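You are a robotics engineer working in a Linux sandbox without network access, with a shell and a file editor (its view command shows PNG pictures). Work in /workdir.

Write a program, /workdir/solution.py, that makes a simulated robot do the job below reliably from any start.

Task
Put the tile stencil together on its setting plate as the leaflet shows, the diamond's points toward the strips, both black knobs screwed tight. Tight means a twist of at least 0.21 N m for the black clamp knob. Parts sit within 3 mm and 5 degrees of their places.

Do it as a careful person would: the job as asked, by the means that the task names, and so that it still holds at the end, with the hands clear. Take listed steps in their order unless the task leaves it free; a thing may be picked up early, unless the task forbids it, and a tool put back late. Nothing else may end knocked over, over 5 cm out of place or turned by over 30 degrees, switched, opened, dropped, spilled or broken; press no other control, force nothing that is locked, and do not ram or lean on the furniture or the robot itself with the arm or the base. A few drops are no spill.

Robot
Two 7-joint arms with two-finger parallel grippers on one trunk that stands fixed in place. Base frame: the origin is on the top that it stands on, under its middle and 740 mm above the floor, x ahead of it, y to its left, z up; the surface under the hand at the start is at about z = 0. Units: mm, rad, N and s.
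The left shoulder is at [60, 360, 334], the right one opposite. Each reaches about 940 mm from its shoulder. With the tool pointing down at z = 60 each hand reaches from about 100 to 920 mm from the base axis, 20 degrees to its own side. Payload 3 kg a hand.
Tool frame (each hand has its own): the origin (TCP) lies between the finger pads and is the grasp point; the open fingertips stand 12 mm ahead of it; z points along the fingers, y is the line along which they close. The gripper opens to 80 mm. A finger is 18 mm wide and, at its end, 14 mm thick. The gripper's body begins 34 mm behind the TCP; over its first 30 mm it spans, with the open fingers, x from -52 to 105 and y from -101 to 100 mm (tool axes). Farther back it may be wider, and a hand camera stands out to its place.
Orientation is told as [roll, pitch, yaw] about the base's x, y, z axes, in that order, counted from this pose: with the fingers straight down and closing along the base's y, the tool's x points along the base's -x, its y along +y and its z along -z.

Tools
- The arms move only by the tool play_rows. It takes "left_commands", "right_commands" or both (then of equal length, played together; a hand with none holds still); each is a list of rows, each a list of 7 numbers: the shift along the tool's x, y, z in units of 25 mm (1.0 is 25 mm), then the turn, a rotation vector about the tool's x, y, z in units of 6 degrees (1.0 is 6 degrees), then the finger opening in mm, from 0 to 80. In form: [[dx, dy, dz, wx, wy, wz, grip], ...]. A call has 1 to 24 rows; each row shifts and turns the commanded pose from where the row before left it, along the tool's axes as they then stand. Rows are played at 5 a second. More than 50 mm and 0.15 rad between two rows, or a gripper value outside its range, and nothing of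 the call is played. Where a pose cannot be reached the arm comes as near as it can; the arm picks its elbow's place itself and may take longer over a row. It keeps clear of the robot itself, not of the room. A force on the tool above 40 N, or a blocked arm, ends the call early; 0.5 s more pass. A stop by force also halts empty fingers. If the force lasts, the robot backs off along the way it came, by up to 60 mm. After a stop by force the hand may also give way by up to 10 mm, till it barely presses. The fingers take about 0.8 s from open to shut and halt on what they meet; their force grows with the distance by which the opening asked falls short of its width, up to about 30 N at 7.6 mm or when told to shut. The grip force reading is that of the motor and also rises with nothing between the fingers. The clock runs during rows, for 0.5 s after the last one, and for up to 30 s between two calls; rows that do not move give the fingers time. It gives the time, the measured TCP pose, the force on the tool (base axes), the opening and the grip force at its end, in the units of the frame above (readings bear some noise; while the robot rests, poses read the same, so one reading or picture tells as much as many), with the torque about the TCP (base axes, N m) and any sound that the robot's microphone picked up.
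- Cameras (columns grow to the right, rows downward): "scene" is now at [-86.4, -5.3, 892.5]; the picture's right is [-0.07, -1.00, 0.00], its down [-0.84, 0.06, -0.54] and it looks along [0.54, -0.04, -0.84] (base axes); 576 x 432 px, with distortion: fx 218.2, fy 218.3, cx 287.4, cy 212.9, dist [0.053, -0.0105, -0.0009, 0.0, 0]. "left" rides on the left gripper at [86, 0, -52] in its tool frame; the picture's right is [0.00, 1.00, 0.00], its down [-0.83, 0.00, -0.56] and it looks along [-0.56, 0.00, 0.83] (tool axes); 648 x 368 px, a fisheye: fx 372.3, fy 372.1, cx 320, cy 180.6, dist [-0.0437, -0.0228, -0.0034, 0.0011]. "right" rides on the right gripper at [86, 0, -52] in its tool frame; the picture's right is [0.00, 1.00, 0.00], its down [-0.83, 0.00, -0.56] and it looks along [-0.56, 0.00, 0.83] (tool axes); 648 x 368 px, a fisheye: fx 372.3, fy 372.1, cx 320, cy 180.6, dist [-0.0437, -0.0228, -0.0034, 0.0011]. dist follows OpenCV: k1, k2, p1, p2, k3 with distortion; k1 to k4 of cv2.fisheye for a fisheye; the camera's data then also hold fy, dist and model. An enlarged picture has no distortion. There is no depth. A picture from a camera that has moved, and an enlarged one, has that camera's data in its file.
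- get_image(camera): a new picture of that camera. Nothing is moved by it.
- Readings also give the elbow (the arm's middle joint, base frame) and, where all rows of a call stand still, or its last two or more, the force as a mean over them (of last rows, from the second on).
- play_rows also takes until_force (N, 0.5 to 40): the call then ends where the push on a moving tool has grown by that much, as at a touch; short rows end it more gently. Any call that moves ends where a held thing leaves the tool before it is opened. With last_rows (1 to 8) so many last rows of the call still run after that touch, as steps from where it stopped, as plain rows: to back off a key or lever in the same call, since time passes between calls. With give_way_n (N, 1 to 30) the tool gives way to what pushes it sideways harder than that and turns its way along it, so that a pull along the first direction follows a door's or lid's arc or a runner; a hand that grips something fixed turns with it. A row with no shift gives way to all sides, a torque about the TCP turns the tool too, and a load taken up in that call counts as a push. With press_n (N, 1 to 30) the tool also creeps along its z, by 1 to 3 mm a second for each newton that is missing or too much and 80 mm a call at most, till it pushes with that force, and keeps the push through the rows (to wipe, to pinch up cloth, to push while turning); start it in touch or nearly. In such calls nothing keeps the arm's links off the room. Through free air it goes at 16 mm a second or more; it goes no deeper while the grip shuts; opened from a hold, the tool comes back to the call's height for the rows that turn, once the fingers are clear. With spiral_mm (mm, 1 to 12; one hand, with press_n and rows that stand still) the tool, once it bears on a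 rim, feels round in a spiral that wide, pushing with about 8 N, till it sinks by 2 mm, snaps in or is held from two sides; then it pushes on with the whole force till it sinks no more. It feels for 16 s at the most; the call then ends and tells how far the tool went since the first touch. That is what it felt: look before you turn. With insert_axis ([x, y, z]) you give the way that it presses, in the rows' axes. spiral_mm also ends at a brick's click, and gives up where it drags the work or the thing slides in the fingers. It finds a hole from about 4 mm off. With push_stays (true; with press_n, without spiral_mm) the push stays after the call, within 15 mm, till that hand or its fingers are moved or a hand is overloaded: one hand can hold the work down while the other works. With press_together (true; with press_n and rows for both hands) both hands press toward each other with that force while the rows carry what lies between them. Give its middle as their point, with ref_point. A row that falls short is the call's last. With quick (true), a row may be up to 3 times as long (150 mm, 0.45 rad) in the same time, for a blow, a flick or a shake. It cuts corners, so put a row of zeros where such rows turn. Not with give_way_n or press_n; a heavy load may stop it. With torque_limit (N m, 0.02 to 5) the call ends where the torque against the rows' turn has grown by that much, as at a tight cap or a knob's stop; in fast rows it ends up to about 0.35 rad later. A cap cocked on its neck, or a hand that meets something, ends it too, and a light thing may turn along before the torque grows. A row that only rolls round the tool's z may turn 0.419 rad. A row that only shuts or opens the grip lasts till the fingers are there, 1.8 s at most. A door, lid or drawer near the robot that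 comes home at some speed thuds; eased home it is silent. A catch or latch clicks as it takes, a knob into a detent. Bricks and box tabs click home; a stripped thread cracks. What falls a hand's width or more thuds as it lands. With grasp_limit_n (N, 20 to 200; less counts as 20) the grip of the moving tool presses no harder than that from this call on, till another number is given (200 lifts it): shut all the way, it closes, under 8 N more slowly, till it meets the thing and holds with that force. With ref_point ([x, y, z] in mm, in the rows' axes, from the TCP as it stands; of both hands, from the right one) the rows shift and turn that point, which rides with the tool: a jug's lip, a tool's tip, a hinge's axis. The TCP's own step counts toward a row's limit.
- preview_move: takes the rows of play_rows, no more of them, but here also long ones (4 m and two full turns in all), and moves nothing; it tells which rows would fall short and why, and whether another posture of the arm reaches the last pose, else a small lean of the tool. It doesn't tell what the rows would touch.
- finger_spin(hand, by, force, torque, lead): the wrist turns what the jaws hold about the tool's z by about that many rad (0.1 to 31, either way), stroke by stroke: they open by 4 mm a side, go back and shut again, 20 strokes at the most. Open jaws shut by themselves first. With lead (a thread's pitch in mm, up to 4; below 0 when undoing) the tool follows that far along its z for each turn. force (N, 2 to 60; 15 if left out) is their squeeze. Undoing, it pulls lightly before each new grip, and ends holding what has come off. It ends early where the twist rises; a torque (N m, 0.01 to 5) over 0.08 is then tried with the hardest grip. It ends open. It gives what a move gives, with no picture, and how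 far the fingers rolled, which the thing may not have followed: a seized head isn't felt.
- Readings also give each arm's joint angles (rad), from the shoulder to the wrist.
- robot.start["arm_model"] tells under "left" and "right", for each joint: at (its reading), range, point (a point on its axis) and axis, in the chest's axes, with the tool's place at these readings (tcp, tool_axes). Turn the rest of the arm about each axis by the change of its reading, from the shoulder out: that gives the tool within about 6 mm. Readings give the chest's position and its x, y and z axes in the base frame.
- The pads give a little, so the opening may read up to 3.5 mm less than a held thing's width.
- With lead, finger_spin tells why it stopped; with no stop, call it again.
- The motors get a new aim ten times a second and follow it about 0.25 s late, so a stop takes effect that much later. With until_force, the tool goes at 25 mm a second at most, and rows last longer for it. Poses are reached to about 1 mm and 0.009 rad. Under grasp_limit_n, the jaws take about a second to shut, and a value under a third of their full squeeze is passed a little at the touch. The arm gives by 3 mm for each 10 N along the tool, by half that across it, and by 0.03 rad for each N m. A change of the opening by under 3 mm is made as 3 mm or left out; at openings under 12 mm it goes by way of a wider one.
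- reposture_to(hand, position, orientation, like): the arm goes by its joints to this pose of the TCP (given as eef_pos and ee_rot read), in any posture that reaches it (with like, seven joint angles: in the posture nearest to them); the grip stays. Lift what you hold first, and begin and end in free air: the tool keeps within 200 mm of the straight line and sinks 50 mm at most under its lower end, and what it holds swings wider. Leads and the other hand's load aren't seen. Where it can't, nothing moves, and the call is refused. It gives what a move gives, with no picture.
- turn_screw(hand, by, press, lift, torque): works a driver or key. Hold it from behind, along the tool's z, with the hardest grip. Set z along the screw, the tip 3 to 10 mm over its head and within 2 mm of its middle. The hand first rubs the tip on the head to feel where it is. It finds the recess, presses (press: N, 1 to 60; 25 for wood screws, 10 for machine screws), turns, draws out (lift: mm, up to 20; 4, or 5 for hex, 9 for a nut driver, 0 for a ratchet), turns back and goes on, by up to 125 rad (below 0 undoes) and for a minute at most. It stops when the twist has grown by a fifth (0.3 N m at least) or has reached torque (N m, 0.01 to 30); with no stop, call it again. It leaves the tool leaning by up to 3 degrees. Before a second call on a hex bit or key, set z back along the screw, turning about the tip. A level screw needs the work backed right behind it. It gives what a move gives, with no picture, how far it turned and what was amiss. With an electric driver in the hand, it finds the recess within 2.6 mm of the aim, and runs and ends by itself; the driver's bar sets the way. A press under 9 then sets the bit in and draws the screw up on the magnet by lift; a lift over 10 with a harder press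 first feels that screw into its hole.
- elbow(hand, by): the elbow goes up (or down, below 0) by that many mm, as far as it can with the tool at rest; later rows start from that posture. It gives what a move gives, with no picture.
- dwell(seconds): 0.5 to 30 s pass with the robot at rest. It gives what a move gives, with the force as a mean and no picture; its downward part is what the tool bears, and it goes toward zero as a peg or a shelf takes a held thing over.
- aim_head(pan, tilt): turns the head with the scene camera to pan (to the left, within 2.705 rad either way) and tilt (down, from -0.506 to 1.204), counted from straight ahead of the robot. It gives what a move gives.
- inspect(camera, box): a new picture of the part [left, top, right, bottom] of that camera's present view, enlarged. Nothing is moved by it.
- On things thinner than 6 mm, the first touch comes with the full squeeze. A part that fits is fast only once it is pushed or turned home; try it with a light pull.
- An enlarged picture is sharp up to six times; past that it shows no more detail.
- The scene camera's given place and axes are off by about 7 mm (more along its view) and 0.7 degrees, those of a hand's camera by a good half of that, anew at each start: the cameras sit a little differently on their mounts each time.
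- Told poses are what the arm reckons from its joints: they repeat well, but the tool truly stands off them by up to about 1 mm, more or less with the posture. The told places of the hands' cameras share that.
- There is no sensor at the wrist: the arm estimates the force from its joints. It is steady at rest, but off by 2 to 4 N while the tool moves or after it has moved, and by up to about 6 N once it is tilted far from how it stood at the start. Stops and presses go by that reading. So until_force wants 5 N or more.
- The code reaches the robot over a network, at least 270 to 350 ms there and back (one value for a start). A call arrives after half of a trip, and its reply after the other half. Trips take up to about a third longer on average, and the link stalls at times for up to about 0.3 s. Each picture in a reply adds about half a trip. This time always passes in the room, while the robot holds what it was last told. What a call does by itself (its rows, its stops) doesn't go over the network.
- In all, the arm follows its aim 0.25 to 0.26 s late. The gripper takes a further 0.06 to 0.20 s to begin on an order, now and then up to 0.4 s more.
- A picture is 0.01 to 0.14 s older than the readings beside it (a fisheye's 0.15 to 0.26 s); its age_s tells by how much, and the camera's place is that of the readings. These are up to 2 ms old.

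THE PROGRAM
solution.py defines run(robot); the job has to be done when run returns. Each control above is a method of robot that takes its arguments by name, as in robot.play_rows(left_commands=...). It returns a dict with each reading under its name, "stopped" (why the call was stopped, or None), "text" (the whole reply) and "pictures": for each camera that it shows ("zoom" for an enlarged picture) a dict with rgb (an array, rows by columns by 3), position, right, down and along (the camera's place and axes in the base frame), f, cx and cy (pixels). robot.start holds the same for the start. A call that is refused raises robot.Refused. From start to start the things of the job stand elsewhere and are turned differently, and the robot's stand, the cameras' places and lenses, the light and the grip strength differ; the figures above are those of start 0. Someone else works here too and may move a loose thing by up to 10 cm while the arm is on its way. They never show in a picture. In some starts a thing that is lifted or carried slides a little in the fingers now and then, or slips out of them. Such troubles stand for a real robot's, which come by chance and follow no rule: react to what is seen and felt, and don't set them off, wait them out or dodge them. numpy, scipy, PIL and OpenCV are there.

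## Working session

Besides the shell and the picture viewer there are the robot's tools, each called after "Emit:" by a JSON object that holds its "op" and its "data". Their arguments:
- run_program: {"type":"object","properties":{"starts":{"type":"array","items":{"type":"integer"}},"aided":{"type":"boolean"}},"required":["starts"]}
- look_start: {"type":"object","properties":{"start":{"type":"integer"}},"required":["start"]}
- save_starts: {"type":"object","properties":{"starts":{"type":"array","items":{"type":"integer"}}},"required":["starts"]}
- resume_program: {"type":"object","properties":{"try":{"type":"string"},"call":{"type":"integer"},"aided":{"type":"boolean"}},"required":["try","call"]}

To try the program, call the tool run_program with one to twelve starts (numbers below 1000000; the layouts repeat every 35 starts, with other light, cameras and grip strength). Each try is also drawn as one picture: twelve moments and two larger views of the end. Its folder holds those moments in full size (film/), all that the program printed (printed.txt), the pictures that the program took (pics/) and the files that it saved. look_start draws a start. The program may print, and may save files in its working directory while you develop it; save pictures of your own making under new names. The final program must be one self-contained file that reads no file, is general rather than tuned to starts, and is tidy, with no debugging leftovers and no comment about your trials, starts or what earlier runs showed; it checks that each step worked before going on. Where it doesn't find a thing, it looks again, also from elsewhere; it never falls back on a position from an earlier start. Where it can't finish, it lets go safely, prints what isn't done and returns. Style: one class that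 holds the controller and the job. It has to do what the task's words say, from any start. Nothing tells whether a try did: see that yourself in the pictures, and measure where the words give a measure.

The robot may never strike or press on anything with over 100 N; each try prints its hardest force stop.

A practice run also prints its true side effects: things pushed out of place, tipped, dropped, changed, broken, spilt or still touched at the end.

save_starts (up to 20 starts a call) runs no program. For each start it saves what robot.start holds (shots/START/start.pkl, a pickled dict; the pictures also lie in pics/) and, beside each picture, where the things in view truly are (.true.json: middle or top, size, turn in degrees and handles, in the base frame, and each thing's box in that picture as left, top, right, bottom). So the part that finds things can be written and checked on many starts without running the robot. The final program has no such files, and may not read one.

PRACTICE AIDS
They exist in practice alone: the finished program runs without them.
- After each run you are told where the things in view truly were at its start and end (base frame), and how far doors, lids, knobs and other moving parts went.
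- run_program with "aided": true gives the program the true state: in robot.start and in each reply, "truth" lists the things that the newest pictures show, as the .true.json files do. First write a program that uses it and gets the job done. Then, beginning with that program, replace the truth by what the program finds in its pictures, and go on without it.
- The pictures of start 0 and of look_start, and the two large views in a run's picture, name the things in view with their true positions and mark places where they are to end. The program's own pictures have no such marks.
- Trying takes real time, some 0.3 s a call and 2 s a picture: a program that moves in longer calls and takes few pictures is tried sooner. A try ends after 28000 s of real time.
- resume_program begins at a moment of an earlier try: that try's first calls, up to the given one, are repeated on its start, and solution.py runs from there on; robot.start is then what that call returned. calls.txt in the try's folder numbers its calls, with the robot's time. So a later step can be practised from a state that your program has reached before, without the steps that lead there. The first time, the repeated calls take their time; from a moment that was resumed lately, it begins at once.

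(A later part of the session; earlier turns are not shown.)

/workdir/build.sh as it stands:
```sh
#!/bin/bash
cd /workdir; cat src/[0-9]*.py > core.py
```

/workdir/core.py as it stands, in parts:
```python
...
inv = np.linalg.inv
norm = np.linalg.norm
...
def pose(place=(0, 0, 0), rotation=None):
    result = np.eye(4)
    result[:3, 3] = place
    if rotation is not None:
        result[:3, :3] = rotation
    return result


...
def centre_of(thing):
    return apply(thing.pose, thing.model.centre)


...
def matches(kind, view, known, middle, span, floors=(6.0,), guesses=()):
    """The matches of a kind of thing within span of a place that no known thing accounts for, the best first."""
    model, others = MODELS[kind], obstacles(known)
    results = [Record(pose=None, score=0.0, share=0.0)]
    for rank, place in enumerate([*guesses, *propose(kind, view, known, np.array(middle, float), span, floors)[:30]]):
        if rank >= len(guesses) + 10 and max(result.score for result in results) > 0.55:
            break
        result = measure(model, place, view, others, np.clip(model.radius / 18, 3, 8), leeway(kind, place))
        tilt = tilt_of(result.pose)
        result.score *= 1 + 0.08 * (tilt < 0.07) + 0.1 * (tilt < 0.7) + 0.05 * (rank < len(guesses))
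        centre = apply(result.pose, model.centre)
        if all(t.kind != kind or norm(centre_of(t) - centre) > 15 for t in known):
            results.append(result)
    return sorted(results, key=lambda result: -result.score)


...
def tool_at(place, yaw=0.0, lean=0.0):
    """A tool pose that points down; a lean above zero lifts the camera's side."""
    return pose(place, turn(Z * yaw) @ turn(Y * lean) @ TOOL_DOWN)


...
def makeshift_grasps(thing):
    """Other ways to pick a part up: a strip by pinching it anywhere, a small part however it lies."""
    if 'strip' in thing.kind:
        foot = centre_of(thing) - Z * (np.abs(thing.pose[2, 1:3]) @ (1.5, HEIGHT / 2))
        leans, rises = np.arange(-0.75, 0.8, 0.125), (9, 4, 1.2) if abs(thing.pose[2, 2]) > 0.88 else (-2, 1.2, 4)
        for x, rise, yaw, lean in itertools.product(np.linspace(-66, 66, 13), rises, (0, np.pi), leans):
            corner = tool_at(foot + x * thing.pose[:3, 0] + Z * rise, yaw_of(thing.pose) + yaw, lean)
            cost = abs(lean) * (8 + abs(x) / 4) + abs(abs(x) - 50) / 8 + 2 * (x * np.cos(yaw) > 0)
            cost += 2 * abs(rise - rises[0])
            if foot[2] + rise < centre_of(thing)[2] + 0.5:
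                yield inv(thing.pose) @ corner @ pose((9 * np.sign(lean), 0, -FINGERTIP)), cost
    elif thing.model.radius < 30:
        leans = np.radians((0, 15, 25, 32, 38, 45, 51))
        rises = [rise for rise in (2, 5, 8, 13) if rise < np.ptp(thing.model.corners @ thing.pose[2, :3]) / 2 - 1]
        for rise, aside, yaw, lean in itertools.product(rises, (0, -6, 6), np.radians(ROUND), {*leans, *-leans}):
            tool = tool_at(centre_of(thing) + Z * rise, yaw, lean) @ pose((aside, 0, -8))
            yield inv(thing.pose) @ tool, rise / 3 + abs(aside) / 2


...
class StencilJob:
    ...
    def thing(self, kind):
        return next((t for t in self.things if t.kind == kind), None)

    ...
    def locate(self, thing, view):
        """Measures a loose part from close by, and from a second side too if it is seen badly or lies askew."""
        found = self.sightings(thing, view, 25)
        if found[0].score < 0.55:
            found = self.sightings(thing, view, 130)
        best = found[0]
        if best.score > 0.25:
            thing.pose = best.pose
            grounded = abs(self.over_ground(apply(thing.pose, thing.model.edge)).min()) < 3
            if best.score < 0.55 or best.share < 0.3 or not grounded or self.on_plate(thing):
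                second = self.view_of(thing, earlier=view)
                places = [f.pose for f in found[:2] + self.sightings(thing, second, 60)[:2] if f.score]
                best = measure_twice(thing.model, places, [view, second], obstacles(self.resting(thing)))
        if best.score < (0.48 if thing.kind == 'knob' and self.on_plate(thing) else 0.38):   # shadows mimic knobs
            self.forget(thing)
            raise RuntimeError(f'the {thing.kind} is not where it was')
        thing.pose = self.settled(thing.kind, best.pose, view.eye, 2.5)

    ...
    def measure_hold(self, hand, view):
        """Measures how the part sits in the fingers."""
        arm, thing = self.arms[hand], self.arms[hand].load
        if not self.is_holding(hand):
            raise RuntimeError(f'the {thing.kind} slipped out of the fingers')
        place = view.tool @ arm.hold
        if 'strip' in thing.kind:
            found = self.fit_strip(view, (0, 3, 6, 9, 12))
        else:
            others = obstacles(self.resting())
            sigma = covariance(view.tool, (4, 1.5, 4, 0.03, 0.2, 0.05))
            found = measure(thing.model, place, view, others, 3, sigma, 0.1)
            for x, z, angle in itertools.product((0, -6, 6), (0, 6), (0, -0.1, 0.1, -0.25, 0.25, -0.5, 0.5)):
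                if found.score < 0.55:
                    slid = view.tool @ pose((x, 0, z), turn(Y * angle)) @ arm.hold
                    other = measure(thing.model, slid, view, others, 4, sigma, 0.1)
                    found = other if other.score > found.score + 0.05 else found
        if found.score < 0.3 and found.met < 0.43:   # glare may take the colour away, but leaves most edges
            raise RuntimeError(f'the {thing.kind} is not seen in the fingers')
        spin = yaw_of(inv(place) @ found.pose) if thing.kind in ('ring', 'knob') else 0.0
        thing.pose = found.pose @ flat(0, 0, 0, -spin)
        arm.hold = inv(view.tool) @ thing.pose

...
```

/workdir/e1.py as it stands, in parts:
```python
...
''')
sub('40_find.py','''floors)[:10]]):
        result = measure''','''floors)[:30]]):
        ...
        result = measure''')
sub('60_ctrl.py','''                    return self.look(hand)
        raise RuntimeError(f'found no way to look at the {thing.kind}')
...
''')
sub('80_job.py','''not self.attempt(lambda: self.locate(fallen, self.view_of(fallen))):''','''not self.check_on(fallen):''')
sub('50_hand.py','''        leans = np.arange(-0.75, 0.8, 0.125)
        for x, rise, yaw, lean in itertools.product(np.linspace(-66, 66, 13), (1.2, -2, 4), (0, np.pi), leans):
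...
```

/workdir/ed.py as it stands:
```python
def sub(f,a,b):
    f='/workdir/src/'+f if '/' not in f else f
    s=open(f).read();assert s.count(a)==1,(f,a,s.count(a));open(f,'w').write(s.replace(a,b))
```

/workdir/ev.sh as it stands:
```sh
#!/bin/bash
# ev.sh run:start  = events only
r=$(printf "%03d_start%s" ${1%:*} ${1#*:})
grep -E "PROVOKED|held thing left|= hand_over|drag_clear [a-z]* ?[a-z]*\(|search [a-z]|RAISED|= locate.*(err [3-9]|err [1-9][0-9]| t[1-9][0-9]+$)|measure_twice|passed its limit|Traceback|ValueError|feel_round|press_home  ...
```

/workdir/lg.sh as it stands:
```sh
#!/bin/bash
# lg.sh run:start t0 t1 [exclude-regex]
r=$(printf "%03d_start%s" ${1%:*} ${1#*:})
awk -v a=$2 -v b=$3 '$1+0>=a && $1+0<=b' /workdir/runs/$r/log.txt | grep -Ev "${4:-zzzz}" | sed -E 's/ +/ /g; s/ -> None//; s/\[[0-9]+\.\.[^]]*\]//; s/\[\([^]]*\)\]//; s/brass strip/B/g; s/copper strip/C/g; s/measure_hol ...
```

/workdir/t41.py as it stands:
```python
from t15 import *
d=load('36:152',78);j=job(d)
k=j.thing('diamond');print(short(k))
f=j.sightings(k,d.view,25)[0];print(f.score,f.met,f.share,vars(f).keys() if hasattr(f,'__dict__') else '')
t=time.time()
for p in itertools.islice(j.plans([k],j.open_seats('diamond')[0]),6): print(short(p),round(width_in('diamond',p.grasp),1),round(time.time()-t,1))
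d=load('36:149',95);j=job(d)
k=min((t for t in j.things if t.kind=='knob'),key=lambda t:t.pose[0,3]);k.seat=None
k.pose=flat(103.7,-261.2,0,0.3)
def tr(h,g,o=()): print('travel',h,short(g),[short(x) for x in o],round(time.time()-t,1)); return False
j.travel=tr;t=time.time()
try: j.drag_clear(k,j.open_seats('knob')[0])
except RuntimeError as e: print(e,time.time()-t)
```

```bash
cd /workdir; python3 - <<'EOF'
from ed import sub
sub('50_hand.py',"""            tool = tool_at(centre_of(thing) + Z * rise, yaw, lean) @ pose((aside, 0, -8))
            yield inv(thing.pose) @ tool, rise / 3 + abs(aside) / 2
""","""            grasp = inv(thing.pose) @ tool_at(centre_of(thing) + Z * rise, yaw, lean) @ pose((aside, 0, -8))
            yield grasp, rise / 3 + abs(aside) / 2 + 8 * abs(grasp[2, 1]) * norm(grasp[:2, 1])
""")
sub('60_ctrl.py',"""        if best.score > 0.25:
""","""        if best.score > 0.25 or best.met > 0.6:   # glare may take the colour away, but leaves most edges
""")
sub('80_job.py',"""found.met < 0.43:   # glare may take the colour away, but leaves most edges""","""found.met < 0.43:""")
sub('40_find.py',"Record(pose=None, score=0.0, share=0.0)]","Record(pose=None, score=0.0, met=0.0, share=0.0)]")
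EOF
./build.sh; cp stub.py solution.py; cat prov.json; awk 'length>120' core.py; export OMP_NUM_THREADS=1 OPENBLAS_NUM_THREADS=1; timeout 500 python3 t41.py | cut -c1-200 | head -5
```

```text
{}
diamond(381.8,127.6,33.1 y-53.8 t89.8)
0.027386331089797822 0.6738647599075045 0.5612234089270524 dict_keys(['pose', 'met', 'count', 'colour', 'share', 'score'])
plan[left diamond(381.8,127.6,33.1 y-53.8 t89.8) tool(372.9,121.1,54.1 y120.0 t180.0) grasp(-0.1,21.0,11.1 y-179.6 t90.2)] 25.4 14.9
plan[right diamond(381.8,127.6,33.1 y-53.8 t89.8) tool(372.9,121.1,54.1 y-60.0 t180.0) grasp(-0.1,21.0,11.1 y0.4 t90.2)] 25.4 14.9
plan[left diamond(381.8,127.6,33.1 y-53.8 t89.8) tool(372.9,121.1,54.1 y30.0 t180.0) grasp(-0.1,21.0,11.1 y2.6 t90.2)] 33.4 14.9
```

Emit:
{"op": "run_program", "data": {"starts": [149,152,160,161,162,163,164]}}

```text
start 149: the program ran to its end; ended at 1133 s after 464 calls; force stops 0; side effects: none; picture: runs/039_start149/film.png
truly, at the start (base frame, mm): setting plate middle [406.0, 183.0, 19.0], turned 97.0 degrees; stencil frame middle [464.0, -194.0, 31.0], turned 98.0 degrees; brass strip middle [248.0, 415.0, 23.0], turned -90.0 degrees; copper strip middle [303.0, 415.0, 23.0], turned -90.0 degrees; brass strip middle [413.0, 415.0, 23.0], turned -90.0 degrees; copper strip middle [358.0, 415.0, 23.0], turned -90.0 degrees; brass ring middle [282.0, 22.0, 23.0], turned -72.0 degrees; brass ring middle [150.0, -112.0, 11.0], turned 108.0 degrees; brass ring middle [138.0, 16.0, 11.0], turned 89.0 degrees; brass ring middle [283.0, -86.0, 23.0], turned -26.0 degrees; copper diamond middle [309.0, -231.0, 23.0], turned 27.0 degrees; stencil handle middle [531.0, 465.0, 35.0], turned -56.0 degrees; black clamp knob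 middle [160.0, -174.0, 10.0], turned -56.0 degrees; black clamp knob middle [162.0, -273.0, 10.0], turned 28.0 degrees; stencil leaflet middle [640.0, 145.0, 133.0], turned -90.0 degrees; stencil ware board middle [353.0, 150.0, 10.0], turned -90.0 degrees
truly, at the end (base frame, mm): setting plate middle [406.0, 183.0, 19.0], turned 97.0 degrees; stencil frame middle [406.0, 183.0, 37.0], turned 96.0 degrees; brass strip middle [382.0, 180.0, 29.0], turned 97.0 degrees; copper strip middle [403.0, 207.0, 29.0], turned -173.0 degrees; brass strip middle [430.0, 186.0, 29.0], turned -83.0 degrees; copper strip middle [409.0, 159.0, 29.0], turned 7.0 degrees; brass ring middle [364.0, 130.0, 29.0], turned -79.0 degrees; brass ring middle [448.0, 237.0, 29.0], turned 144.0 degrees; brass ring middle [352.0, 226.0, 29.0], turned 126.0 degrees; brass ring middle [460.0, 141.0, 29.0], turned -29.0 degrees; copper diamond middle [406.0, 183.0, 29.0], turned 142.0 degrees; stencil handle middle [405.0, 183.0, 65.0], turned 96.0 degrees; black clamp knob middle [416.0, 96.0, 53.0], turned 80.0 degrees; black clamp knob middle [396.0, 270.0, 53.0], turned -138.0 degrees
Setback: the left arm did not get through: stopped in row 7 (left hand): the held thing left the tool; the commanded pose is now the measured one

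start 152: the program ran to its end; ended at 1156 s after 489 calls; force stops 0; side effects: none; picture: runs/039_start152/film.png
truly, at the start (base frame, mm): setting plate middle [373.0, 121.0, 19.0], turned 141.0 degrees; stencil frame middle [368.0, -304.0, 31.0], turned 88.0 degrees; brass strip middle [248.0, 365.0, 23.0], turned -90.0 degrees; copper strip middle [303.0, 365.0, 23.0], turned -90.0 degrees; brass strip middle [413.0, 365.0, 23.0], turned -90.0 degrees; copper strip middle [358.0, 365.0, 23.0], turned -90.0 degrees; brass ring middle [151.0, -90.0, 11.0], turned -178.0 degrees; brass ring middle [303.0, -142.0, 23.0], turned -90.0 degrees; brass ring middle [254.0, -83.0, 23.0], turned -5.0 degrees; brass ring middle [231.0, -142.0, 23.0], turned -90.0 degrees; copper diamond middle [159.0, -194.0, 11.0], turned -133.0 degrees; stencil handle middle [538.0, 422.0, 34.0], turned 119.0 degrees; black clamp knob middle [194.0, -249.0, 22.0], turned 169.0 degrees; black clamp knob middle [203.0, -304.0, 22.0], turned -162.0 degrees; stencil leaflet middle [635.0, 100.0, 133.0], turned -90.0 degrees; stencil ware board middle [353.0, 100.0, 10.0], turned -90.0 degrees
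truly, at the end (base frame, mm): setting plate middle [373.0, 121.0, 19.0], turned 141.0 degrees; stencil frame middle [373.0, 121.0, 37.0], turned -129.0 degrees; brass strip middle [391.0, 106.0, 29.0], turned 51.0 degrees; copper strip middle [388.0, 140.0, 29.0], turned -39.0 degrees; brass strip middle [354.0, 136.0, 29.0], turned 51.0 degrees; copper strip middle [357.0, 102.0, 29.0], turned -39.0 degrees; brass ring middle [305.0, 114.0, 29.0], turned -155.0 degrees; brass ring middle [440.0, 129.0, 29.0], turned -86.0 degrees; brass ring middle [365.0, 188.0, 29.0], turned -64.0 degrees; brass ring middle [380.0, 53.0, 29.0], turned -155.0 degrees; copper diamond middle [373.0, 121.0, 29.0], turned -174.0 degrees; stencil handle middle [372.0, 121.0, 65.0], turned 51.0 degrees; black clamp knob middle [428.0, 189.0, 53.0], turned -78.0 degrees; black clamp knob middle [317.0, 53.0, 53.0], turned -15.0 degrees
Setback: the right arm did not get through: stopped in row 6 (right hand): the held thing left the tool; the commanded pose is now the measured one

start 160: the program ran to its end; ended at 1085 s after 436 calls; force stops 0; side effects: none; picture: runs/039_start160/film.png
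truly, at the start (base frame, mm): setting plate middle [353.0, 150.0, 19.0], turned -90.0 degrees; stencil frame middle [428.0, -115.0, 31.0], turned -90.0 degrees; brass strip middle [248.0, 415.0, 23.0], turned -90.0 degrees; copper strip middle [303.0, 415.0, 23.0], turned -90.0 degrees; brass strip middle [413.0, 415.0, 23.0], turned -90.0 degrees; copper strip middle [358.0, 415.0, 23.0], turned -90.0 degrees; brass ring middle [303.0, -20.0, 23.0], turned -90.0 degrees; brass ring middle [131.0, -28.0, 11.0], turned 32.0 degrees; brass ring middle [155.0, -116.0, 11.0], turned -153.0 degrees; brass ring middle [231.0, -92.0, 23.0], turned -90.0 degrees; copper diamond middle [318.0, -78.0, 23.0], turned 140.0 degrees; stencil handle middle [478.0, 415.0, 37.0], turned -90.0 degrees; black clamp knob middle [192.0, -234.0, 22.0], turned 126.0 degrees; black clamp knob middle [274.0, -189.0, 22.0], turned 158.0 degrees; stencil leaflet middle [633.0, 180.0, 133.0], turned -90.0 degrees; stencil ware board middle [353.0, 150.0, 10.0], turned -90.0 degrees
truly, at the end (base frame, mm): setting plate middle [353.0, 150.0, 19.0], turned -90.0 degrees; stencil frame middle [353.0, 150.0, 37.0], turned -91.0 degrees; brass strip middle [377.0, 150.0, 29.0], turned 90.0 degrees; copper strip middle [353.0, 126.0, 29.0], turned 180.0 degrees; brass strip middle [329.0, 150.0, 29.0], turned -90.0 degrees; copper strip middle [353.0, 174.0, 29.0], turned 0.0 degrees; brass ring middle [304.0, 198.0, 29.0], turned -86.0 degrees; brass ring middle [401.0, 102.0, 29.0], turned -123.0 degrees; brass ring middle [305.0, 102.0, 29.0], turned -139.0 degrees; brass ring middle [401.0, 198.0, 29.0], turned -63.0 degrees; copper diamond middle [353.0, 150.0, 29.0], turned 45.0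 degrees; stencil handle middle [353.0, 150.0, 65.0], turned 89.0 degrees; black clamp knob middle [352.0, 62.0, 53.0], turned -131.0 degrees; black clamp knob middle [354.0, 238.0, 53.0], turned -49.0 degrees

start 161: the program ran to its end; ended at 1106 s after 462 calls; force stops 0; side effects: none; picture: runs/039_start161/film.png
truly, at the start (base frame, mm): setting plate middle [353.0, 50.0, 19.0], turned -90.0 degrees; stencil frame middle [428.0, -215.0, 31.0], turned -90.0 degrees; brass strip middle [248.0, 315.0, 23.0], turned -90.0 degrees; copper strip middle [303.0, 315.0, 23.0], turned -90.0 degrees; brass strip middle [413.0, 315.0, 23.0], turned -90.0 degrees; copper strip middle [358.0, 315.0, 23.0], turned -90.0 degrees; brass ring middle [303.0, -120.0, 23.0], turned -90.0 degrees; brass ring middle [303.0, -192.0, 23.0], turned -90.0 degrees; brass ring middle [231.0, -120.0, 23.0], turned -90.0 degrees; brass ring middle [166.0, -118.0, 11.0], turned -124.0 degrees; copper diamond middle [285.0, -307.0, 23.0], turned -6.0 degrees; stencil handle middle [548.0, 330.0, 34.0], turned -170.0 degrees; black clamp knob middle [169.0, -241.0, 10.0], turned 30.0 degrees; black clamp knob middle [221.0, -229.0, 22.0], turned 143.0 degrees; stencil leaflet middle [637.0, 23.0, 133.0], turned -89.0 degrees; stencil ware board middle [353.0, 50.0, 10.0], turned -90.0 degrees
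truly, at the end (base frame, mm): setting plate middle [353.0, 50.0, 19.0], turned -90.0 degrees; stencil frame middle [353.0, 50.0, 37.0], turned -90.0 degrees; brass strip middle [377.0, 50.0, 29.0], turned -90.0 degrees; copper strip middle [352.0, 26.0, 29.0], turned 180.0 degrees; brass strip middle [329.0, 50.0, 29.0], turned -90.0 degrees; copper strip middle [353.0, 74.0, 29.0], turned 180.0 degrees; brass ring middle [304.0, 99.0, 29.0], turned -52.0 degrees; brass ring middle [400.0, 99.0, 29.0], turned -119.0 degrees; brass ring middle [305.0, 2.0, 29.0], turned -116.0 degrees; brass ring middle [401.0, 2.0, 29.0], turned -122.0 degrees; copper diamond middle [353.0, 51.0, 29.0], turned 45.0 degrees; stencil handle middle [352.0, 50.0, 65.0], turned 90.0 degrees; black clamp knob middle [352.0, -38.0, 53.0], turned -177.0 degrees; black clamp knob middle [353.0, 138.0, 53.0], turned -71.0 degrees

start 162: the program ran to its end; ended at 1215 s after 493 calls; force stops 0; side effects: none; picture: runs/039_start162/film.png
truly, at the start (base frame, mm): setting plate middle [355.0, 192.0, 19.0], turned -168.0 degrees; stencil frame middle [460.0, -212.0, 31.0], turned 153.0 degrees; brass strip middle [248.0, 415.0, 23.0], turned -90.0 degrees; copper strip middle [303.0, 415.0, 23.0], turned -90.0 degrees; brass strip middle [413.0, 415.0, 23.0], turned -90.0 degrees; copper strip middle [358.0, 415.0, 23.0], turned -90.0 degrees; brass ring middle [271.0, -26.0, 23.0], turned 169.0 degrees; brass ring middle [303.0, -92.0, 23.0], turned -90.0 degrees; brass ring middle [179.0, 29.0, 20.0], turned -100.0 degrees; brass ring middle [169.0, -80.0, 17.0], turned -1.0 degrees; copper diamond middle [302.0, -163.0, 23.0], turned 69.0 degrees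; stencil handle middle [525.0, 436.0, 36.0], turned -150.0 degrees; black clamp knob middle [236.0, -266.0, 22.0], turned -34.0 degrees; black clamp knob middle [208.0, -180.0, 22.0], turned 42.0 degrees; stencil leaflet middle [635.0, 150.0, 133.0], turned -90.0 degrees; stencil ware board middle [353.0, 150.0, 10.0], turned -90.0 degrees
truly, at the end (base frame, mm): setting plate middle [355.0, 192.0, 19.0], turned -168.0 degrees; stencil frame middle [355.0, 192.0, 37.0], turned -78.0 degrees; brass strip middle [378.0, 197.0, 29.0], turned 102.0 degrees; copper strip middle [360.0, 168.0, 29.0], turned -169.0 degrees; brass strip middle [331.0, 187.0, 29.0], turned -78.0 degrees; copper strip middle [350.0, 215.0, 29.0], turned 11.0 degrees; brass ring middle [297.0, 230.0, 29.0], turned -65.0 degrees; brass ring middle [393.0, 250.0, 29.0], turned -122.0 degrees; brass ring middle [411.0, 155.0, 29.0], turned -87.0 degrees; brass ring middle [317.0, 135.0, 29.0], turned -138.0 degrees; copper diamond middle [355.0, 192.0, 29.0], turned 56.0 degrees; stencil handle middle [355.0, 192.0, 65.0], turned 102.0 degrees; black clamp knob middle [337.0, 278.0, 53.0], turned -144.0 degrees; black clamp knob middle [372.0, 106.0, 53.0], turned 167.0 degrees

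start 163: the program ran to its end; ended at 1238 s after 495 calls; force stops 1, the hardest at 40 N; side effects: none; picture: runs/039_start163/film.png
truly, at the start (base frame, mm): setting plate middle [337.0, 161.0, 19.0], turned 71.0 degrees; stencil frame middle [464.0, -185.0, 31.0], turned -93.0 degrees; brass strip middle [248.0, 415.0, 23.0], turned -90.0 degrees; copper strip middle [303.0, 415.0, 23.0], turned -90.0 degrees; brass strip middle [413.0, 415.0, 23.0], turned -90.0 degrees; copper strip middle [358.0, 415.0, 23.0], turned -90.0 degrees; brass ring middle [303.0, -20.0, 23.0], turned -90.0 degrees; brass ring middle [303.0, -92.0, 23.0], turned -90.0 degrees; brass ring middle [158.0, -40.0, 11.0], turned 33.0 degrees; brass ring middle [169.0, -113.0, 17.0], turned -17.0 degrees; copper diamond middle [303.0, -165.0, 23.0], turned -62.0 degrees; stencil handle middle [476.0, 480.0, 37.0], turned -111.0 degrees; black clamp knob middle [245.0, -281.0, 13.0], turned 97.0 degrees; black clamp knob middle [221.0, -217.0, 22.0], turned 80.0 degrees; stencil leaflet middle [647.0, 167.0, 133.0], turned -90.0 degrees; stencil ware board middle [353.0, 150.0, 10.0], turned -90.0 degrees
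truly, at the end (base frame, mm): setting plate middle [338.0, 161.0, 19.0], turned 70.0 degrees; stencil frame middle [338.0, 161.0, 37.0], turned -110.0 degrees; brass strip middle [360.0, 152.0, 29.0], turned 70.0 degrees; copper strip middle [330.0, 138.0, 29.0], turned 160.0 degrees; brass strip middle [315.0, 169.0, 29.0], turned 70.0 degrees; copper strip middle [346.0, 183.0, 29.0], turned -20.0 degrees; brass ring middle [276.0, 132.0, 29.0], turned -67.0 degrees; brass ring middle [400.0, 190.0, 29.0], turned -56.0 degrees; brass ring middle [367.0, 99.0, 29.0], turned -161.0 degrees; brass ring middle [309.0, 223.0, 29.0], turned -64.0 degrees; copper diamond middle [338.0, 161.0, 29.0], turned -155.0 degrees; stencil handle middle [337.0, 162.0, 65.0], turned 70.0 degrees; black clamp knob middle [307.0, 78.0, 53.0], turned 62.0 degrees; black clamp knob middle [368.0, 243.0, 53.0], turned -130.0 degrees
Setback: the fingers missed the ring

start 164: the program ran to its end; ended at 1151 s after 479 calls; force stops 0; side effects: none; picture: runs/039_start164/film.png
truly, at the start (base frame, mm): setting plate middle [383.0, 128.0, 19.0], turned -2.0 degrees; stencil frame middle [459.0, -180.0, 31.0], turned 179.0 degrees; brass strip middle [248.0, 415.0, 23.0], turned -90.0 degrees; copper strip middle [303.0, 415.0, 23.0], turned -90.0 degrees; brass strip middle [413.0, 415.0, 23.0], turned -90.0 degrees; copper strip middle [358.0, 415.0, 23.0], turned -90.0 degrees; brass ring middle [303.0, -20.0, 23.0], turned -90.0 degrees; brass ring middle [135.0, -80.0, 11.0], turned -125.0 degrees; brass ring middle [208.0, -16.0, 23.0], turned 165.0 degrees; brass ring middle [298.0, -101.0, 23.0], turned 141.0 degrees; copper diamond middle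 [137.0, -185.0, 11.0], turned -62.0 degrees; stencil handle middle [478.0, 415.0, 37.0], turned -90.0 degrees; black clamp knob middle [168.0, -236.0, 13.0], turned -99.0 degrees; black clamp knob middle [310.0, -258.0, 22.0], turned 102.0 degrees; stencil leaflet middle [637.0, 166.0, 133.0], turned -90.0 degrees; stencil ware board middle [353.0, 150.0, 10.0], turned -90.0 degrees
truly, at the end (base frame, mm): setting plate middle [383.0, 128.0, 19.0], turned -2.0 degrees; stencil frame middle [383.0, 128.0, 37.0], turned -92.0 degrees; brass strip middle [407.0, 127.0, 29.0], turned 88.0 degrees; copper strip middle [382.0, 104.0, 29.0], turned 178.0 degrees; brass strip middle [359.0, 129.0, 29.0], turned -92.0 degrees; copper strip middle [383.0, 152.0, 29.0], turned -2.0 degrees; brass ring middle [333.0, 82.0, 29.0], turned -58.0 degrees; brass ring middle [429.0, 78.0, 29.0], turned -135.0 degrees; brass ring middle [432.0, 175.0, 29.0], turned 166.0 degrees; brass ring middle [336.0, 177.0, 29.0], turned 142.0 degrees; copper diamond middle [383.0, 128.0, 29.0], turned 44.0 degrees; stencil handle middle [382.0, 129.0, 65.0], turned 88.0 degrees; black clamp knob middle [379.0, 40.0, 53.0], turned -100.0 degrees; black clamp knob middle [386.0, 216.0, 53.0], turned -116.0 degrees
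Setback: the left arm did not get through: stopped in row 8 (left hand): the held thing left the tool; the commanded pose is now the measured one
```

```bash
cd /workdir; cp core.py old/core_039.py; for s in 149 152 160 161 162 163 164; do echo == $s; W=170 ./ev.sh 39:$s | head -20; done
```

```text
== 149
 254 # 131  row 7 (left hand): the held thing left the tool
 256 take ('the left arm did not get through: stopped in row 7 (left hand): the held thing left the tool
 613 measure_twice score 0.56 (527,465,10 y-55 t9)
== 152
 387 # 214  row 6 (right hand): the held thing left the tool
 388 take ('the right arm did not get through: stopped in row 6 (right hand): the held thing left the tool
 663 measure_twice score 0.50 (534,421,9 y-61 t9)
== 160
== 161
== 162
 343 search ring
== 163
 373 take ('the fingers missed the ring')
 835 # 409 finger_spin the force on the tool passed its limit at 40 N (the readings are from after the stop)
 876 tighten knob(368,243,44 y-2 t0) (368,243,44 y-4 t0)
1027 measure_twice score 0.69 (352,-149,12 y82 t0)
== 164
 590 # 346  row 8 (left hand): the held thing left the tool
 592 take ('the left arm did not get through: stopped in row 8 (left hand): the held thing left the tool
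```

```bash
cd /workdir; sed -n '355,360p' runs/036_start152/calls.txt | cut -c1-150; sed -n '412,417p' runs/036_start149/calls.txt | cut -c1-150; grep -n "resume\|arm_model" hooks.py | head
```

```text
355 637.4 s play_rows
356 638.8 s play_rows
357 640.7 s play_rows
358 641.0 s preview_move
359 646.3 s play_rows
360 646.6 s get_image
412 850.0 s get_image
413 856.1 s preview_move
414 859.4 s play_rows
415 859.8 s get_image
416 891.4 s play_rows
417 893.3 s play_rows
```

Emit:
{"op": "resume_program", "data": {"try": "036_start152", "call": 359}}

```text
start 152: the program ran to its end; ended at 2148 s after 594 calls; force stops 0; side effects: none; picture: runs/040_start152/film.png
truly, at the start (base frame, mm): setting plate middle [373.0, 121.0, 19.0], turned 141.0 degrees; stencil frame middle [368.0, -304.0, 31.0], turned 88.0 degrees; brass strip middle [248.0, 365.0, 23.0], turned -90.0 degrees; copper strip middle [303.0, 365.0, 23.0], turned -90.0 degrees; brass strip middle [413.0, 365.0, 23.0], turned -90.0 degrees; copper strip middle [358.0, 365.0, 23.0], turned -90.0 degrees; brass ring middle [151.0, -90.0, 11.0], turned -178.0 degrees; brass ring middle [303.0, -142.0, 23.0], turned -90.0 degrees; brass ring middle [254.0, -83.0, 23.0], turned -5.0 degrees; brass ring middle [231.0, -142.0, 23.0], turned -90.0 degrees; copper diamond middle [159.0, -194.0, 11.0], turned -133.0 degrees; stencil handle middle [538.0, 422.0, 34.0], turned 119.0 degrees; black clamp knob middle [194.0, -249.0, 22.0], turned 169.0 degrees; black clamp knob middle [203.0, -304.0, 22.0], turned -162.0 degrees; stencil leaflet middle [635.0, 100.0, 133.0], turned -90.0 degrees; stencil ware board middle [353.0, 100.0, 10.0], turned -90.0 degrees
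truly, at the end (base frame, mm): setting plate middle [373.0, 121.0, 19.0], turned 141.0 degrees; stencil frame middle [372.0, 121.0, 37.0], turned 51.0 degrees; brass strip middle [391.0, 106.0, 29.0], turned 51.0 degrees; copper strip middle [388.0, 139.0, 29.0], turned -39.0 degrees; brass strip middle [354.0, 136.0, 29.0], turned 51.0 degrees; copper strip middle [358.0, 102.0, 29.0], turned -39.0 degrees; brass ring middle [304.0, 114.0, 29.0], turned -157.0 degrees; brass ring middle [441.0, 128.0, 29.0], turned -91.0 degrees; brass ring middle [366.0, 187.0, 29.0], turned -114.0 degrees; brass ring middle [380.0, 53.0, 29.0], turned 103.0 degrees; copper diamond middle [373.0, 121.0, 29.0], turned 5.0 degrees; stencil handle middle [373.0, 120.0, 65.0], turned -129.0 degrees; black clamp knob middle [428.0, 189.0, 53.0], turned -85.0 degrees; black clamp knob middle [317.0, 52.0, 53.0], turned -14.0 degrees
Setback: the fingers missed the brass strip
Setback: found no way to take the diamond
Setback: the left arm did not get through: stopped in row 4 (left hand): the held thing left the tool; the commanded pose is now the measured one
Setback: the left arm did not get through: None
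```

```bash
cd /workdir; W=190 ./ev.sh 40:152 | head -60; W=200 ./lg.sh 40:152 1000 1800 | grep -n "diamond\|RAISED\|#" | grep -v "sightings\|take_stock" | head -70
```

```text
1009 measure_twice score 0.59 (371,120,18 y50 t0)
1029 measure_twice score 0.64 (390,105,18 y50 t0)
1046 measure_twice score 0.64 (355,138,40 y49 t179)
1072 take ('the fingers missed the B')
1087 measure_twice score 0.61 (353,134,18 y49 t0)
1093 search C
1131 measure_twice score 0.61 (388,138,18 y139 t0)
1145 measure_twice score 0.73 (358,101,18 y139 t0)
1157 measure_twice score 0.59 (389,138,18 y139 t0)
1178 measure_twice score 0.75 (358,100,18 y139 t0)
1185 search ring
1223 measure_twice score 0.79 (305,113,18 y2 t0)
1236 measure_twice score 0.82 (380,52,18 y52 t0)
1249 measure_twice score 0.80 (440,127,18 y50 t0)
1262 measure_twice score 0.78 (367,185,17 y52 t0)
1302 measure_twice score 0.77 (367,186,18 y-12 t0)
1347 measure_twice score 0.74 (441,128,18 y147 t0)
1393 measure_twice score 0.79 (380,52,18 y152 t0)
1437 measure_twice score 0.79 (305,112,18 y61 t0)
1462 measure_twice score 0.71 (364,115,32 y-55 t89)
1462 drag_clear diamond(364,115,32 y-55 t89) [4..(0,0,0 y-45 t0)]
1462 drag_clear ('found no way to take the diamond')
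1502 measure_twice score 0.66 (382,127,33 y-55 t90)
1580 # 446  row 4 (left hand): the held thing left the tool
1581 put_down ('the left arm did not get through: stopped in row 4 (left hand): the held thing left the tool
1647 measure_twice score 0.57 (534,421,9 y-62 t9)
15:1009.9 observe diamond(366.8,115.0,28.6 y-57.0 t89.2) view73 diamond(366.8,115.0,28.6 y-57.0 t89.2) [1.1s]
39:1029.2 observe diamond(366.8,115.0,28.6 y-57.0 t89.2) view76 diamond(363.8,116.9,33.6 y-54.8 t89.7) 
63:1046.2 observe diamond(363.8,116.9,33.6 y-54.8 t89.7) view79 diamond(380.9,127.6,33.6 y-54.6 t89.1) 
71:1072.0 take RAISED RuntimeError('the fingers missed the B')
72:1072.0 install RAISED RuntimeError('the fingers missed the B')
91:1087.8 observe diamond(380.9,127.6,33.6 y-54.6 t89.1) view81 diamond(380.8,127.2,35.2 y-54.7 t89.2) [1.1s]
138:1157.0 observe diamond(367.1,115.0,28.4 y-57.2 t89.0) view89 diamond(365.0,114.4,33.9 y-55.4 t89.1) 
162:1178.3 observe diamond(365.0,114.4,33.9 y-55.4 t89.1) view92 diamond(382.8,126.9,33.7 y-55.9 t89.8) 
225:1302.4 observe diamond(367.1,115.1,28.3 y-56.9 t88.9) view103 diamond(363.2,114.0,32.6 y-55.3 t89.6) 
247:1347.9 observe diamond(363.2,114.0,32.6 y-55.3 t89.6) view106 diamond(364.2,116.6,33.9 y-55.7 t88.9) 
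269:1393.4 observe diamond(364.2,116.6,33.9 y-55.7 t88.9) view109 diamond(366.1,115.3,33.6 y-55.1 t89.3) 
289:1437.2 observe diamond(366.1,115.3,33.6 y-55.1 t89.3) view112 diamond(364.2,113.7,34.5 y-54.5 t89.3) 
297:1444.5 install diamond 
298:1444.5 examine diamond 
301:1457.2 locate diamond(364.2,113.7,34.5 y-54.5 t89.3) view115
307:1462.9 = locate diamond(364.4,115.4,32.6 y-55.8 t89.6) [3.0s]
308:1462.9 = examine -> diamond(364.4,115.4,32.6 y-55.8 t89.6) [12.8s]
309:1462.9 approach diamond(364.4,115.4,32.6 y-55.8 t89.6) 
310:1462.9 drag_clear diamond(364.4,115.4,32.6 y-55.8 t89.6) 
311:1462.9 drag_clear RAISED RuntimeError('found no way to take the diamond')
312:1462.9 install RAISED RuntimeError('found no way to take the diamond')
313:1462.9 install diamond 
314:1462.9 examine diamond 
317:1497.6 locate diamond(364.4,115.4,32.6 y-55.8 t89.6) view117
323:1502.8 = locate diamond(364.8,114.5,33.6 y-55.1 t89.4) [3.2s]
324:1502.8 = examine -> diamond(364.8,114.5,33.6 y-55.1 t89.4) [31.8s]
325:1502.8 approach diamond(364.8,114.5,33.6 y-55.1 t89.4) 
327:1524.3 = approach -> plan[left diamond(364.8,114.5,33.6 y-55.1 t89.4) tool(373.8,120.8,54.7 y45.0 t180.0) grasp(0.1,-21.0,11.2 y177.0 t90.6)] [16.4s]
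328:1524.3 take plan[left diamond(364.8,114.5,33.6 y-55.1 t89.4) tool(373.8,120.8,54.7 y45.0 t180.0) grasp(0.1,-21.0,11.2 y177.0 t90.6)]
337:1537.1 # 428 play_rows stopped in row 11 (left hand): the force on the tool changed by as much as was asked; the commanded pose now l | 
340:1544.0 install diamond 
341:1544.0 examine diamond 
344:1551.8 locate diamond(348.4,-139.7,28.1 y-0.8 t89.8) view120
346:1551.8 = locate diamond(349.7,-116.8,27.8 y0.5 t89.4) 
347:1551.8 = examine -> diamond(349.7,-116.8,27.8 y0.5 t89.4) [2.7s]
348:1551.8 approach diamond(349.7,-116.8,27.8 y0.5 t89.4) 
350:1563.8 = approach -> plan[left diamond(349.7,-116.8,27.8 y0.5 t89.4) tool(349.7,-138.8,33.9 y-88.8 t143.0) grasp(0.0,6.0,22.1 y-90.0 t127.5)] [1.5s]
351:1563.8 take plan[left diamond(349.7,-116.8,27.8 y0.5 t89.4) tool(349.7,-138.8,33.9 y-88.8 t143.0) grasp(0.0,6.0,22.1 y-90.0 t127.5)]
359:1580.2 # 446 play_rows stopped in row 4 (left hand): the held thing left the tool; the commanded pose is now the measured one | 
360:1581.8 travel RAISED RuntimeError('the left arm did not get through: stopped in row 4 (left hand): the held thing left the tool; the commanded pose is now the measured one')
361:1581.8 put_down RAISED RuntimeError('the left arm did not get through: stopped in row 4 (left hand): the held thing left the tool; the commanded pose is now the measured one')
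362:1581.8 install RAISED RuntimeError('the left arm did not get through: stopped in row 4 (left hand): the held thing left the tool; the commanded pose is now the measured one')
365:1588.5 install diamond 
368:1591.9 locate diamond(349.3,-109.7,12.1 y178.2 t0.4) view122
370:1591.9 = locate diamond(330.9,-133.3,12.2 y-152.2 t0.8) 
371:1591.9 examine diamond 
374:1595.1 locate diamond(330.9,-133.3,12.2 y-152.2 t0.8) view123
376:1595.1 = locate diamond(332.0,-133.3,12.2 y-61.7 t0.4) 
377:1595.1 = examine -> diamond(332.0,-133.3,12.2 y-61.7 t0.4) 
378:1595.1 approach diamond(332.0,-133.3,12.2 y-61.7 t0.4) 
380:1598.1 = approach -> plan[left diamond(332.0,-133.3,12.2 y-61.7 t0.4) tool(331.8,-133.4,37.2 y118.3 t179.6) grasp(0.0,0.0,25.0 y180.0 t180.0)] 
381:1598.1 take plan[left diamond(332.0,-133.3,12.2 y-61.7 t0.4) tool(331.8,-133.4,37.2 y118.3 t179.6) grasp(0.0,0.0,25.0 y180.0 t180.0)]
400:1623.5 confirm diamond(373.8,119.7,29.6 y-175.4 t0.4)  left (374.1,120.1,54.7 y5.1 t179.3)
404:1625.3 measure_in_seat diamond(373.8,119.7,29.6 y-175.4 t0.4)  view127 -> there True h-1.1 tw1.2 scores 0.64 0.77 0.77 0.76 0.47 0.22 sh0.88 
426:1631.6 measure_in_seat diamond(372.9,120.2,18.6 y-175.3 t0.2)  view128 -> there True h0.1 tw0.9 scores 0.64 0.67 0.67 0.67 0.44 0.32 sh0.83 
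503:1726.9 # 532 play_rows stopped in row 6 (left hand): the force on the tool changed by as much as was asked; the commanded pose now li | 
507:1729.5 # 533 finger_spin None | 
508:1794.6 # 534 finger_spin None | 
```

```bash
cd /workdir; W=200 ./lg.sh 40:152 1720 2200 | grep -v "sightings\|take_stock\| mb \| mh " | head -90
```

```text
1720.2 travel left (512.2,140.5,95.5 y-175.3 t179.2) -> True 
1722.4 travel left (464.2,227.0,95.9 y-175.3 t179.2) -> True 
1724.5 travel left (430.7,187.4,95.6 y-175.3 t179.2)  -> True 
1724.5 line_up left (88.0,0.0,26.0 y15.0 t0.0)
1724.5 look left -> view138 call 529 q[ 0.87 0.12 -0.41 2.7 0.11 0.33 0.44] F[2.1, -0.6, 0.9] 
1726.9 look left -> view139 call 531 q[ 0.92 0.18 -0.43 2.7 0.23 0.27 0.36] F[0.5, -1.0, 0.0] 
1726.9 = line_up -> True 
1726.9 # 532 play_rows stopped in row 6 (left hand): the force on the tool changed by as much as was asked; the commanded pose now li | 
1729.5 feel left (428.7,188.0,63.4 y-175.3 t179.1) -> 6.13 at(428.4,189.0,69.4 y-175.4 t178.8) F[1.5, -0.2, 0.2] 
1729.5 = insert -> True 
1729.5 screw left knob(428.8,188.3,45.0 y64.7 t0.3)
1729.5 # 533 finger_spin None | 
1794.6 # 534 finger_spin None | 
1854.7 # 535 finger_spin the twist at the wrist rose to the torque asked for | 
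1881.3 set_grip left 40.50 -> 40.00 
1883.1 confirm knob(428.8,188.3,45.0 y64.7 t0.3)  left (428.4,189.0,69.4 y-175.4 t178.8)
1890.2 travel left (427.1,188.1,144.4 y-175.4 t178.8) -> True 
1890.2 look left -> view140 call 541 q[-0.53 -0.1 1. 2.72 0.14 0.47 0.42] F[0.9, -0.6, 1.2] 
1890.2 measure_in_seat knob(428.8,188.3,45.0 y64.7 t0.3)  view140 -> there True h0.3 tw0.0 scores 0.70 0.63 0.63 0.63 0.17 0.16 sh0.72 
1890.2 = confirm -> True 
1890.2 install knob 
1890.2 examine knob 
1903.7 travel left (242.7,-299.0,95.6 y8.5 t149.8) -> True 
1903.7 look left -> view141 call 546 q[ 0.91 0.82 0.35 1.55 0.32 0.95 -2.02] F[-2.2, 0.7, 0.7] 
1903.7 locate knob(202.6,-306.1,12.1 y-96.2 t0.6) view141
1903.7 = locate knob(203.3,-305.5,12.1 y-83.8 t1.1) 
1903.7 = examine -> knob(203.3,-305.5,12.1 y-83.8 t1.1) [3.6s]
1903.7 approach knob(203.3,-305.5,12.1 y-83.8 t1.1) 
1909.7 travel left (228.6,-301.7,69.8 y5.5 t150.0)  -> True 
1909.7 = approach -> plan[left knob(203.3,-305.5,12.1 y-83.8 t1.1) tool(206.3,-304.8,30.8 y5.5 t150.0) grasp(0.0,3.0,18.7 y90.0 t150.0)] [3.3s]
1909.7 take plan[left knob(203.3,-305.5,12.1 y-83.8 t1.1) tool(206.3,-304.8,30.8 y5.5 t150.0) grasp(0.0,3.0,18.7 y90.0 t150.0)]
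1914.2 feel left (206.3,-304.8,30.8 y5.5 t150.0) -> 1.13 at(206.3,-304.8,30.8 y5.5 t150.0) F[-1.5, -0.3, 0.0] 
1916.1 set_grip left 0.00 -> 26.80 
1918.5 look left -> view142 call 553 q[ 0.94 0.85 0.35 1.54 0.3 0.93 -2.06] F[-0.4, -0.7, -0.1] 
1918.5 insert left 
1918.5 = insert -> False 
1918.5 put_down left
1922.6 travel left (350.6,-172.3,54.5 y-45.6 t149.5)  -> True 
1922.6 # 556 play_rows stopped in row 12 (left hand): the force on the tool changed by as much as was asked; the commanded pose now l | 
1925.8 feel left (350.6,-172.3,24.5 y-45.6 t149.5) 6.00 -> 6.28 at(350.1,-171.1,30.7 y-45.3 t149.5) F[-0.4, 0.8, 2.4] 
1927.6 set_grip left 39.80 -> 39.80 
1929.7 install knob 
1929.7 examine knob 
1933.1 travel left (347.9,-169.7,107.7 y-51.4 t179.6) -> True 
1933.1 look left -> view143 call 561 q[ 0.76 0.51 0.32 2.01 -0.26 0.66 -2.79] F[0.7, 0.6, 0.0] 
1933.1 locate knob(348.4,-169.4,13.2 y38.6 t0.4) view143
1933.1 = locate knob(348.3,-170.0,12.0 y150.4 t0.4) 
1933.1 = examine -> knob(348.3,-170.0,12.0 y150.4 t0.4) [1.2s]
1933.1 approach knob(348.3,-170.0,12.0 y150.4 t0.4) 
1936.6 travel left (348.7,-170.2,76.5 y-44.6 t179.6)  -> True 
1936.6 = approach -> plan[left knob(348.3,-170.0,12.0 y150.4 t0.4) tool(348.4,-170.0,31.5 y-44.6 t179.6) grasp(0.0,0.0,19.5 y165.0 t180.0)] 
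1936.6 take plan[left knob(348.3,-170.0,12.0 y150.4 t0.4) tool(348.4,-170.0,31.5 y-44.6 t179.6) grasp(0.0,0.0,19.5 y165.0 t180.0)]
1941.1 feel left (348.4,-170.0,31.5 y-44.6 t179.6) -> 1.13 at(348.4,-170.0,31.5 y-44.6 t179.6) F[1.5, -1.9, 1.2] 
1943.0 set_grip left 0.00 -> 26.80 
1945.4 look left -> view144 call 568 q[ 0.79 0.56 0.28 2. -0.25 0.61 -2.68] F[1.0, 0.0, -1.8] 
1945.4 insert left 
1955.3 travel left (360.7,-18.8,94.4 y-175.1 t179.3) -> True 
1957.5 travel left (281.2,13.8,94.7 y-175.1 t179.3) -> True 
1959.5 travel left (314.9,53.6,94.9 y-175.1 t179.3)  -> True 
1959.5 line_up left (-88.0,0.0,26.0 y-30.0 t0.0)
1959.5 look left -> view145 call 576 q[ 1.51 0.11 -0.59 2.73 0.14 0.32 0.87] F[0.1, -0.4, 0.5] 
1962.0 look left -> view146 call 578 q[ 1.51 0.19 -0.56 2.71 0.31 0.28 0.74] F[2.1, -0.6, 1.1] 
1964.5 look left -> view147 call 580 q[ 1.52 0.19 -0.56 2.71 0.31 0.28 0.75] F[1.9, -0.5, 0.7] 
1964.5 = line_up -> True 
1964.5 # 581 play_rows stopped in row 5 (left hand): the force on the tool changed by as much as was asked; the commanded pose now li | 
1967.0 feel left (317.2,51.8,63.3 y-175.2 t179.1) -> 6.41 at(317.1,52.2,69.7 y-175.2 t179.0) F[0.5, 0.2, 3.7] 
1967.0 = insert -> True 
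1967.0 screw left knob(317.0,52.1,44.8 y19.8 t0.5)
1967.0 # 582 finger_spin None | 
2031.6 # 583 finger_spin None | 
2093.1 # 584 finger_spin the twist at the wrist rose to the torque asked for | 
2128.7 set_grip left 40.50 -> 40.50 
2130.5 confirm knob(317.0,52.1,44.8 y19.8 t0.5)  left (317.1,52.2,69.7 y-175.2 t179.0)
2138.0 travel left (315.9,51.7,144.7 y-175.2 t179.0) -> True 
2138.0 look left -> view148 call 590 q[-0.43 -0.28 1.41 2.71 0.52 0.54 0.61] F[0.4, 0.9, -1.5] 
2138.0 measure_in_seat knob(317.0,52.1,44.8 y19.8 t0.5)  view148 -> there True h0.1 tw0.0 scores 0.66 0.77 0.77 0.77 0.25 0.23 sh0.72 
2138.0 = confirm -> True 
2147.7 cpu 513.296370517
```

```bash
cd /workdir; grep -n "through: None" runs/040_start152/log.txt | head -3 | cut -c1-200; n=$(grep -n "through: None" runs/040_start152/log.txt | head -1 | cut -d: -f1); sed -n "$((n-8)),$((n))p" runs/040_start152/log.txt | cut -c1-220; python3 - <<'EOF'
from ed import sub
sub('50_hand.py',"(2, 5, 8, 13)","(2, 5, 8, 12.5, 14)")
EOF
./build.sh; awk 'length>120' core.py; sed -n 1,200p hooks.py | tail -45
```

```text
    wrap('take_stock',lambda j,r,v:'; '.join(short(t) for t in j.things))
    wrap('look',after_look)
    wrap('travel');wrap('observe',lambda j,r,t,*a:short(t));wrap('sightings',lambda j,r,t,*a:short(r[0])+f' sh{r[0].share:.2f}');wrap('locate',lambda j,r,t,*a:short(t)+TW[0]+truth_of(j,t),True);wrap('feel',lambda j,r,h,*a:f'at{D(j.arms[h].at)} F{j.state[h+"_ft_force"]}');wrap('set_grip');wrap('reposture',quiet=True);wrap('feel_round',lambda j,r,h,*a:j.state['text'].split('clock')[0][:300]);wrap('gauge_strip',lambda j,r,h:f'hold{D(j.arms[h].hold)} {LAST[0]}');wrap('measure_in_seat',lambda j,r,*a:'scores '+' '.join(f'{x.score:.2f}' for x in ALL)+f' sh{r.share:.2f}')
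    wrap('measure_hold',lambda j,r,h,v:f'hold{D(j.arms[h].hold)} world{D(j.arms[h].load.pose)} {LAST[0]}')
    wrap('measure_base',lambda j,r,b,*a:short(b)+' '+LAST[0])
    m=K.measure
    def measure(*a,**k):
        r=m(*a,**k);ALL.append(r);b=max(ALL,key=lambda r:r.score);LAST[0]=f'n{len(ALL)} met {b.met:.2f} col {b.colour:.2f} sh {b.share:.2f}';return r
    K.measure=measure
    m2=K.measure_twice
    def measure_twice(*a):
        r=m2(*a);log('measure_twice',short(r));return r
    K.measure_twice=measure_twice
NAME={'setting plate':'plate','stencil frame':'frame','brass ring':'ring','copper diamond':'diamond','stencil handle':'handle','black clamp knob':'knob'}
TW=['']
def truth_of(j,t):
    tr=[x for x in j.robot.truth or [] if NAME.get(x['name'],x['name'])==t.kind]
    if not tr: return ''
    x=min(tr,key=lambda x:norm(x['centre']-centre_of(t)));return f" TRUE err {norm(x['centre']-centre_of(t)):.1f} y{x['yaw']:.0f} t{x['tilt']}"
LAST=[''];ALL=[]
def gauge(j):
    for knob in [t for t in j.things if t.kind=='knob' and t.seat]:
        home=knob.pose;hand=min(HANDS,key=lambda h:j.cramp(h,home));arm=j.arms[hand]
        j.feel(hand,j.reach_over(hand,knob,[tool_at(home[:3,3]+Z*KNOB_TOP,y) for y in np.radians(sorted(ROUND,key=lambda a:min(a,360-a)))],45.,0))
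        j.set_grip(hand,0.);out=[];m0=j.state[hand+'_moment'][2]
        for i in range(22):
            j.robot.get_image(camera=hand);x=min((x for x in j.robot.truth if 'knob' in x['name']),key=lambda x:norm(x['centre']-home[:3,3]))
            m=j.state[hand+'_moment'][2]-m0;out.append(f"{m:.2f}@{x['yaw']:.0f}")
            if abs(m)>.7: break
            j.play(hand,[arm.at@flat(0,0,0,.012)],rest=3)
        log('## GAUGE',*out);j.withdraw(hand,45.)
    for h in HANDS: j.park(h)
def run(robot):
    install();t=time.process_time()
    try:
        import provoke;provoke.install(robot)
        if provoke.CONF.get('blind'):
            ts=K.StencilJob.take_stock
            def blind(j,v):
                ts(j,v);j.things=[t for t in j.things if t.seat or t.kind not in provoke.CONF['blind'] or j.on_plate(t) or j.next_step()[0]!=t.kind and j.thing('holder') is not None]
            K.StencilJob.take_stock=blind
        K.run(Spy(robot))
        if provoke.CONF.get('gauge'): gauge(JOB[0])
    except Exception: log(traceback.format_exc());print(traceback.format_exc()[-400:])
    log('cpu',time.process_time()-t)sed: invalid option -- '8'
Usage: sed [OPTION]... {script-only-if-no-other-script} [input-file]...

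  -n, --quiet, --silent
                 suppress automatic printing of pattern space
      --debug
                 annotate program execution
  -e script, --expression=script
                 add the script to the commands to be executed
  -f script-file, --file=script-file
                 add the contents of script-file to the commands to be executed
  --follow-symlinks
                 follow symlinks when processing in place
  -i[SUFFIX], --in-place[=SUFFIX]
                 edit files in place (makes backup if SUFFIX supplied)
  -l N, --line-length=N
                 specify the desired line-wrap length for the 'l' command
  --posix
                 disable all GNU extensions.
  -E, -r, --regexp-extended
                 use extended regular expressions in the script
                 (for portability use POSIX -E).
  -s, --separate
                 consider files as separate rather than as a single,
                 continuous long stream.
      --sandbox
                 operate in sandbox mode (disable e/r/w commands).
  -u, --unbuffered
                 load minimal amounts of data from the input files and flush
                 the output buffers more often
  -z, --null-data
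                 separate lines by NUL characters
      --help     display this help and exit
      --version  output version information and exit

If no -e, --expression, -f, or --file option is given, then the first
non-option argument is taken as the sed script to interpret.  All
remaining arguments are names of input files; if no input files are
specified, then the standard input is read.

GNU sed home page: <https://www.gnu.org/software/sed/>.
General help using GNU software: <https://www.gnu.org/gethelp/>.
```

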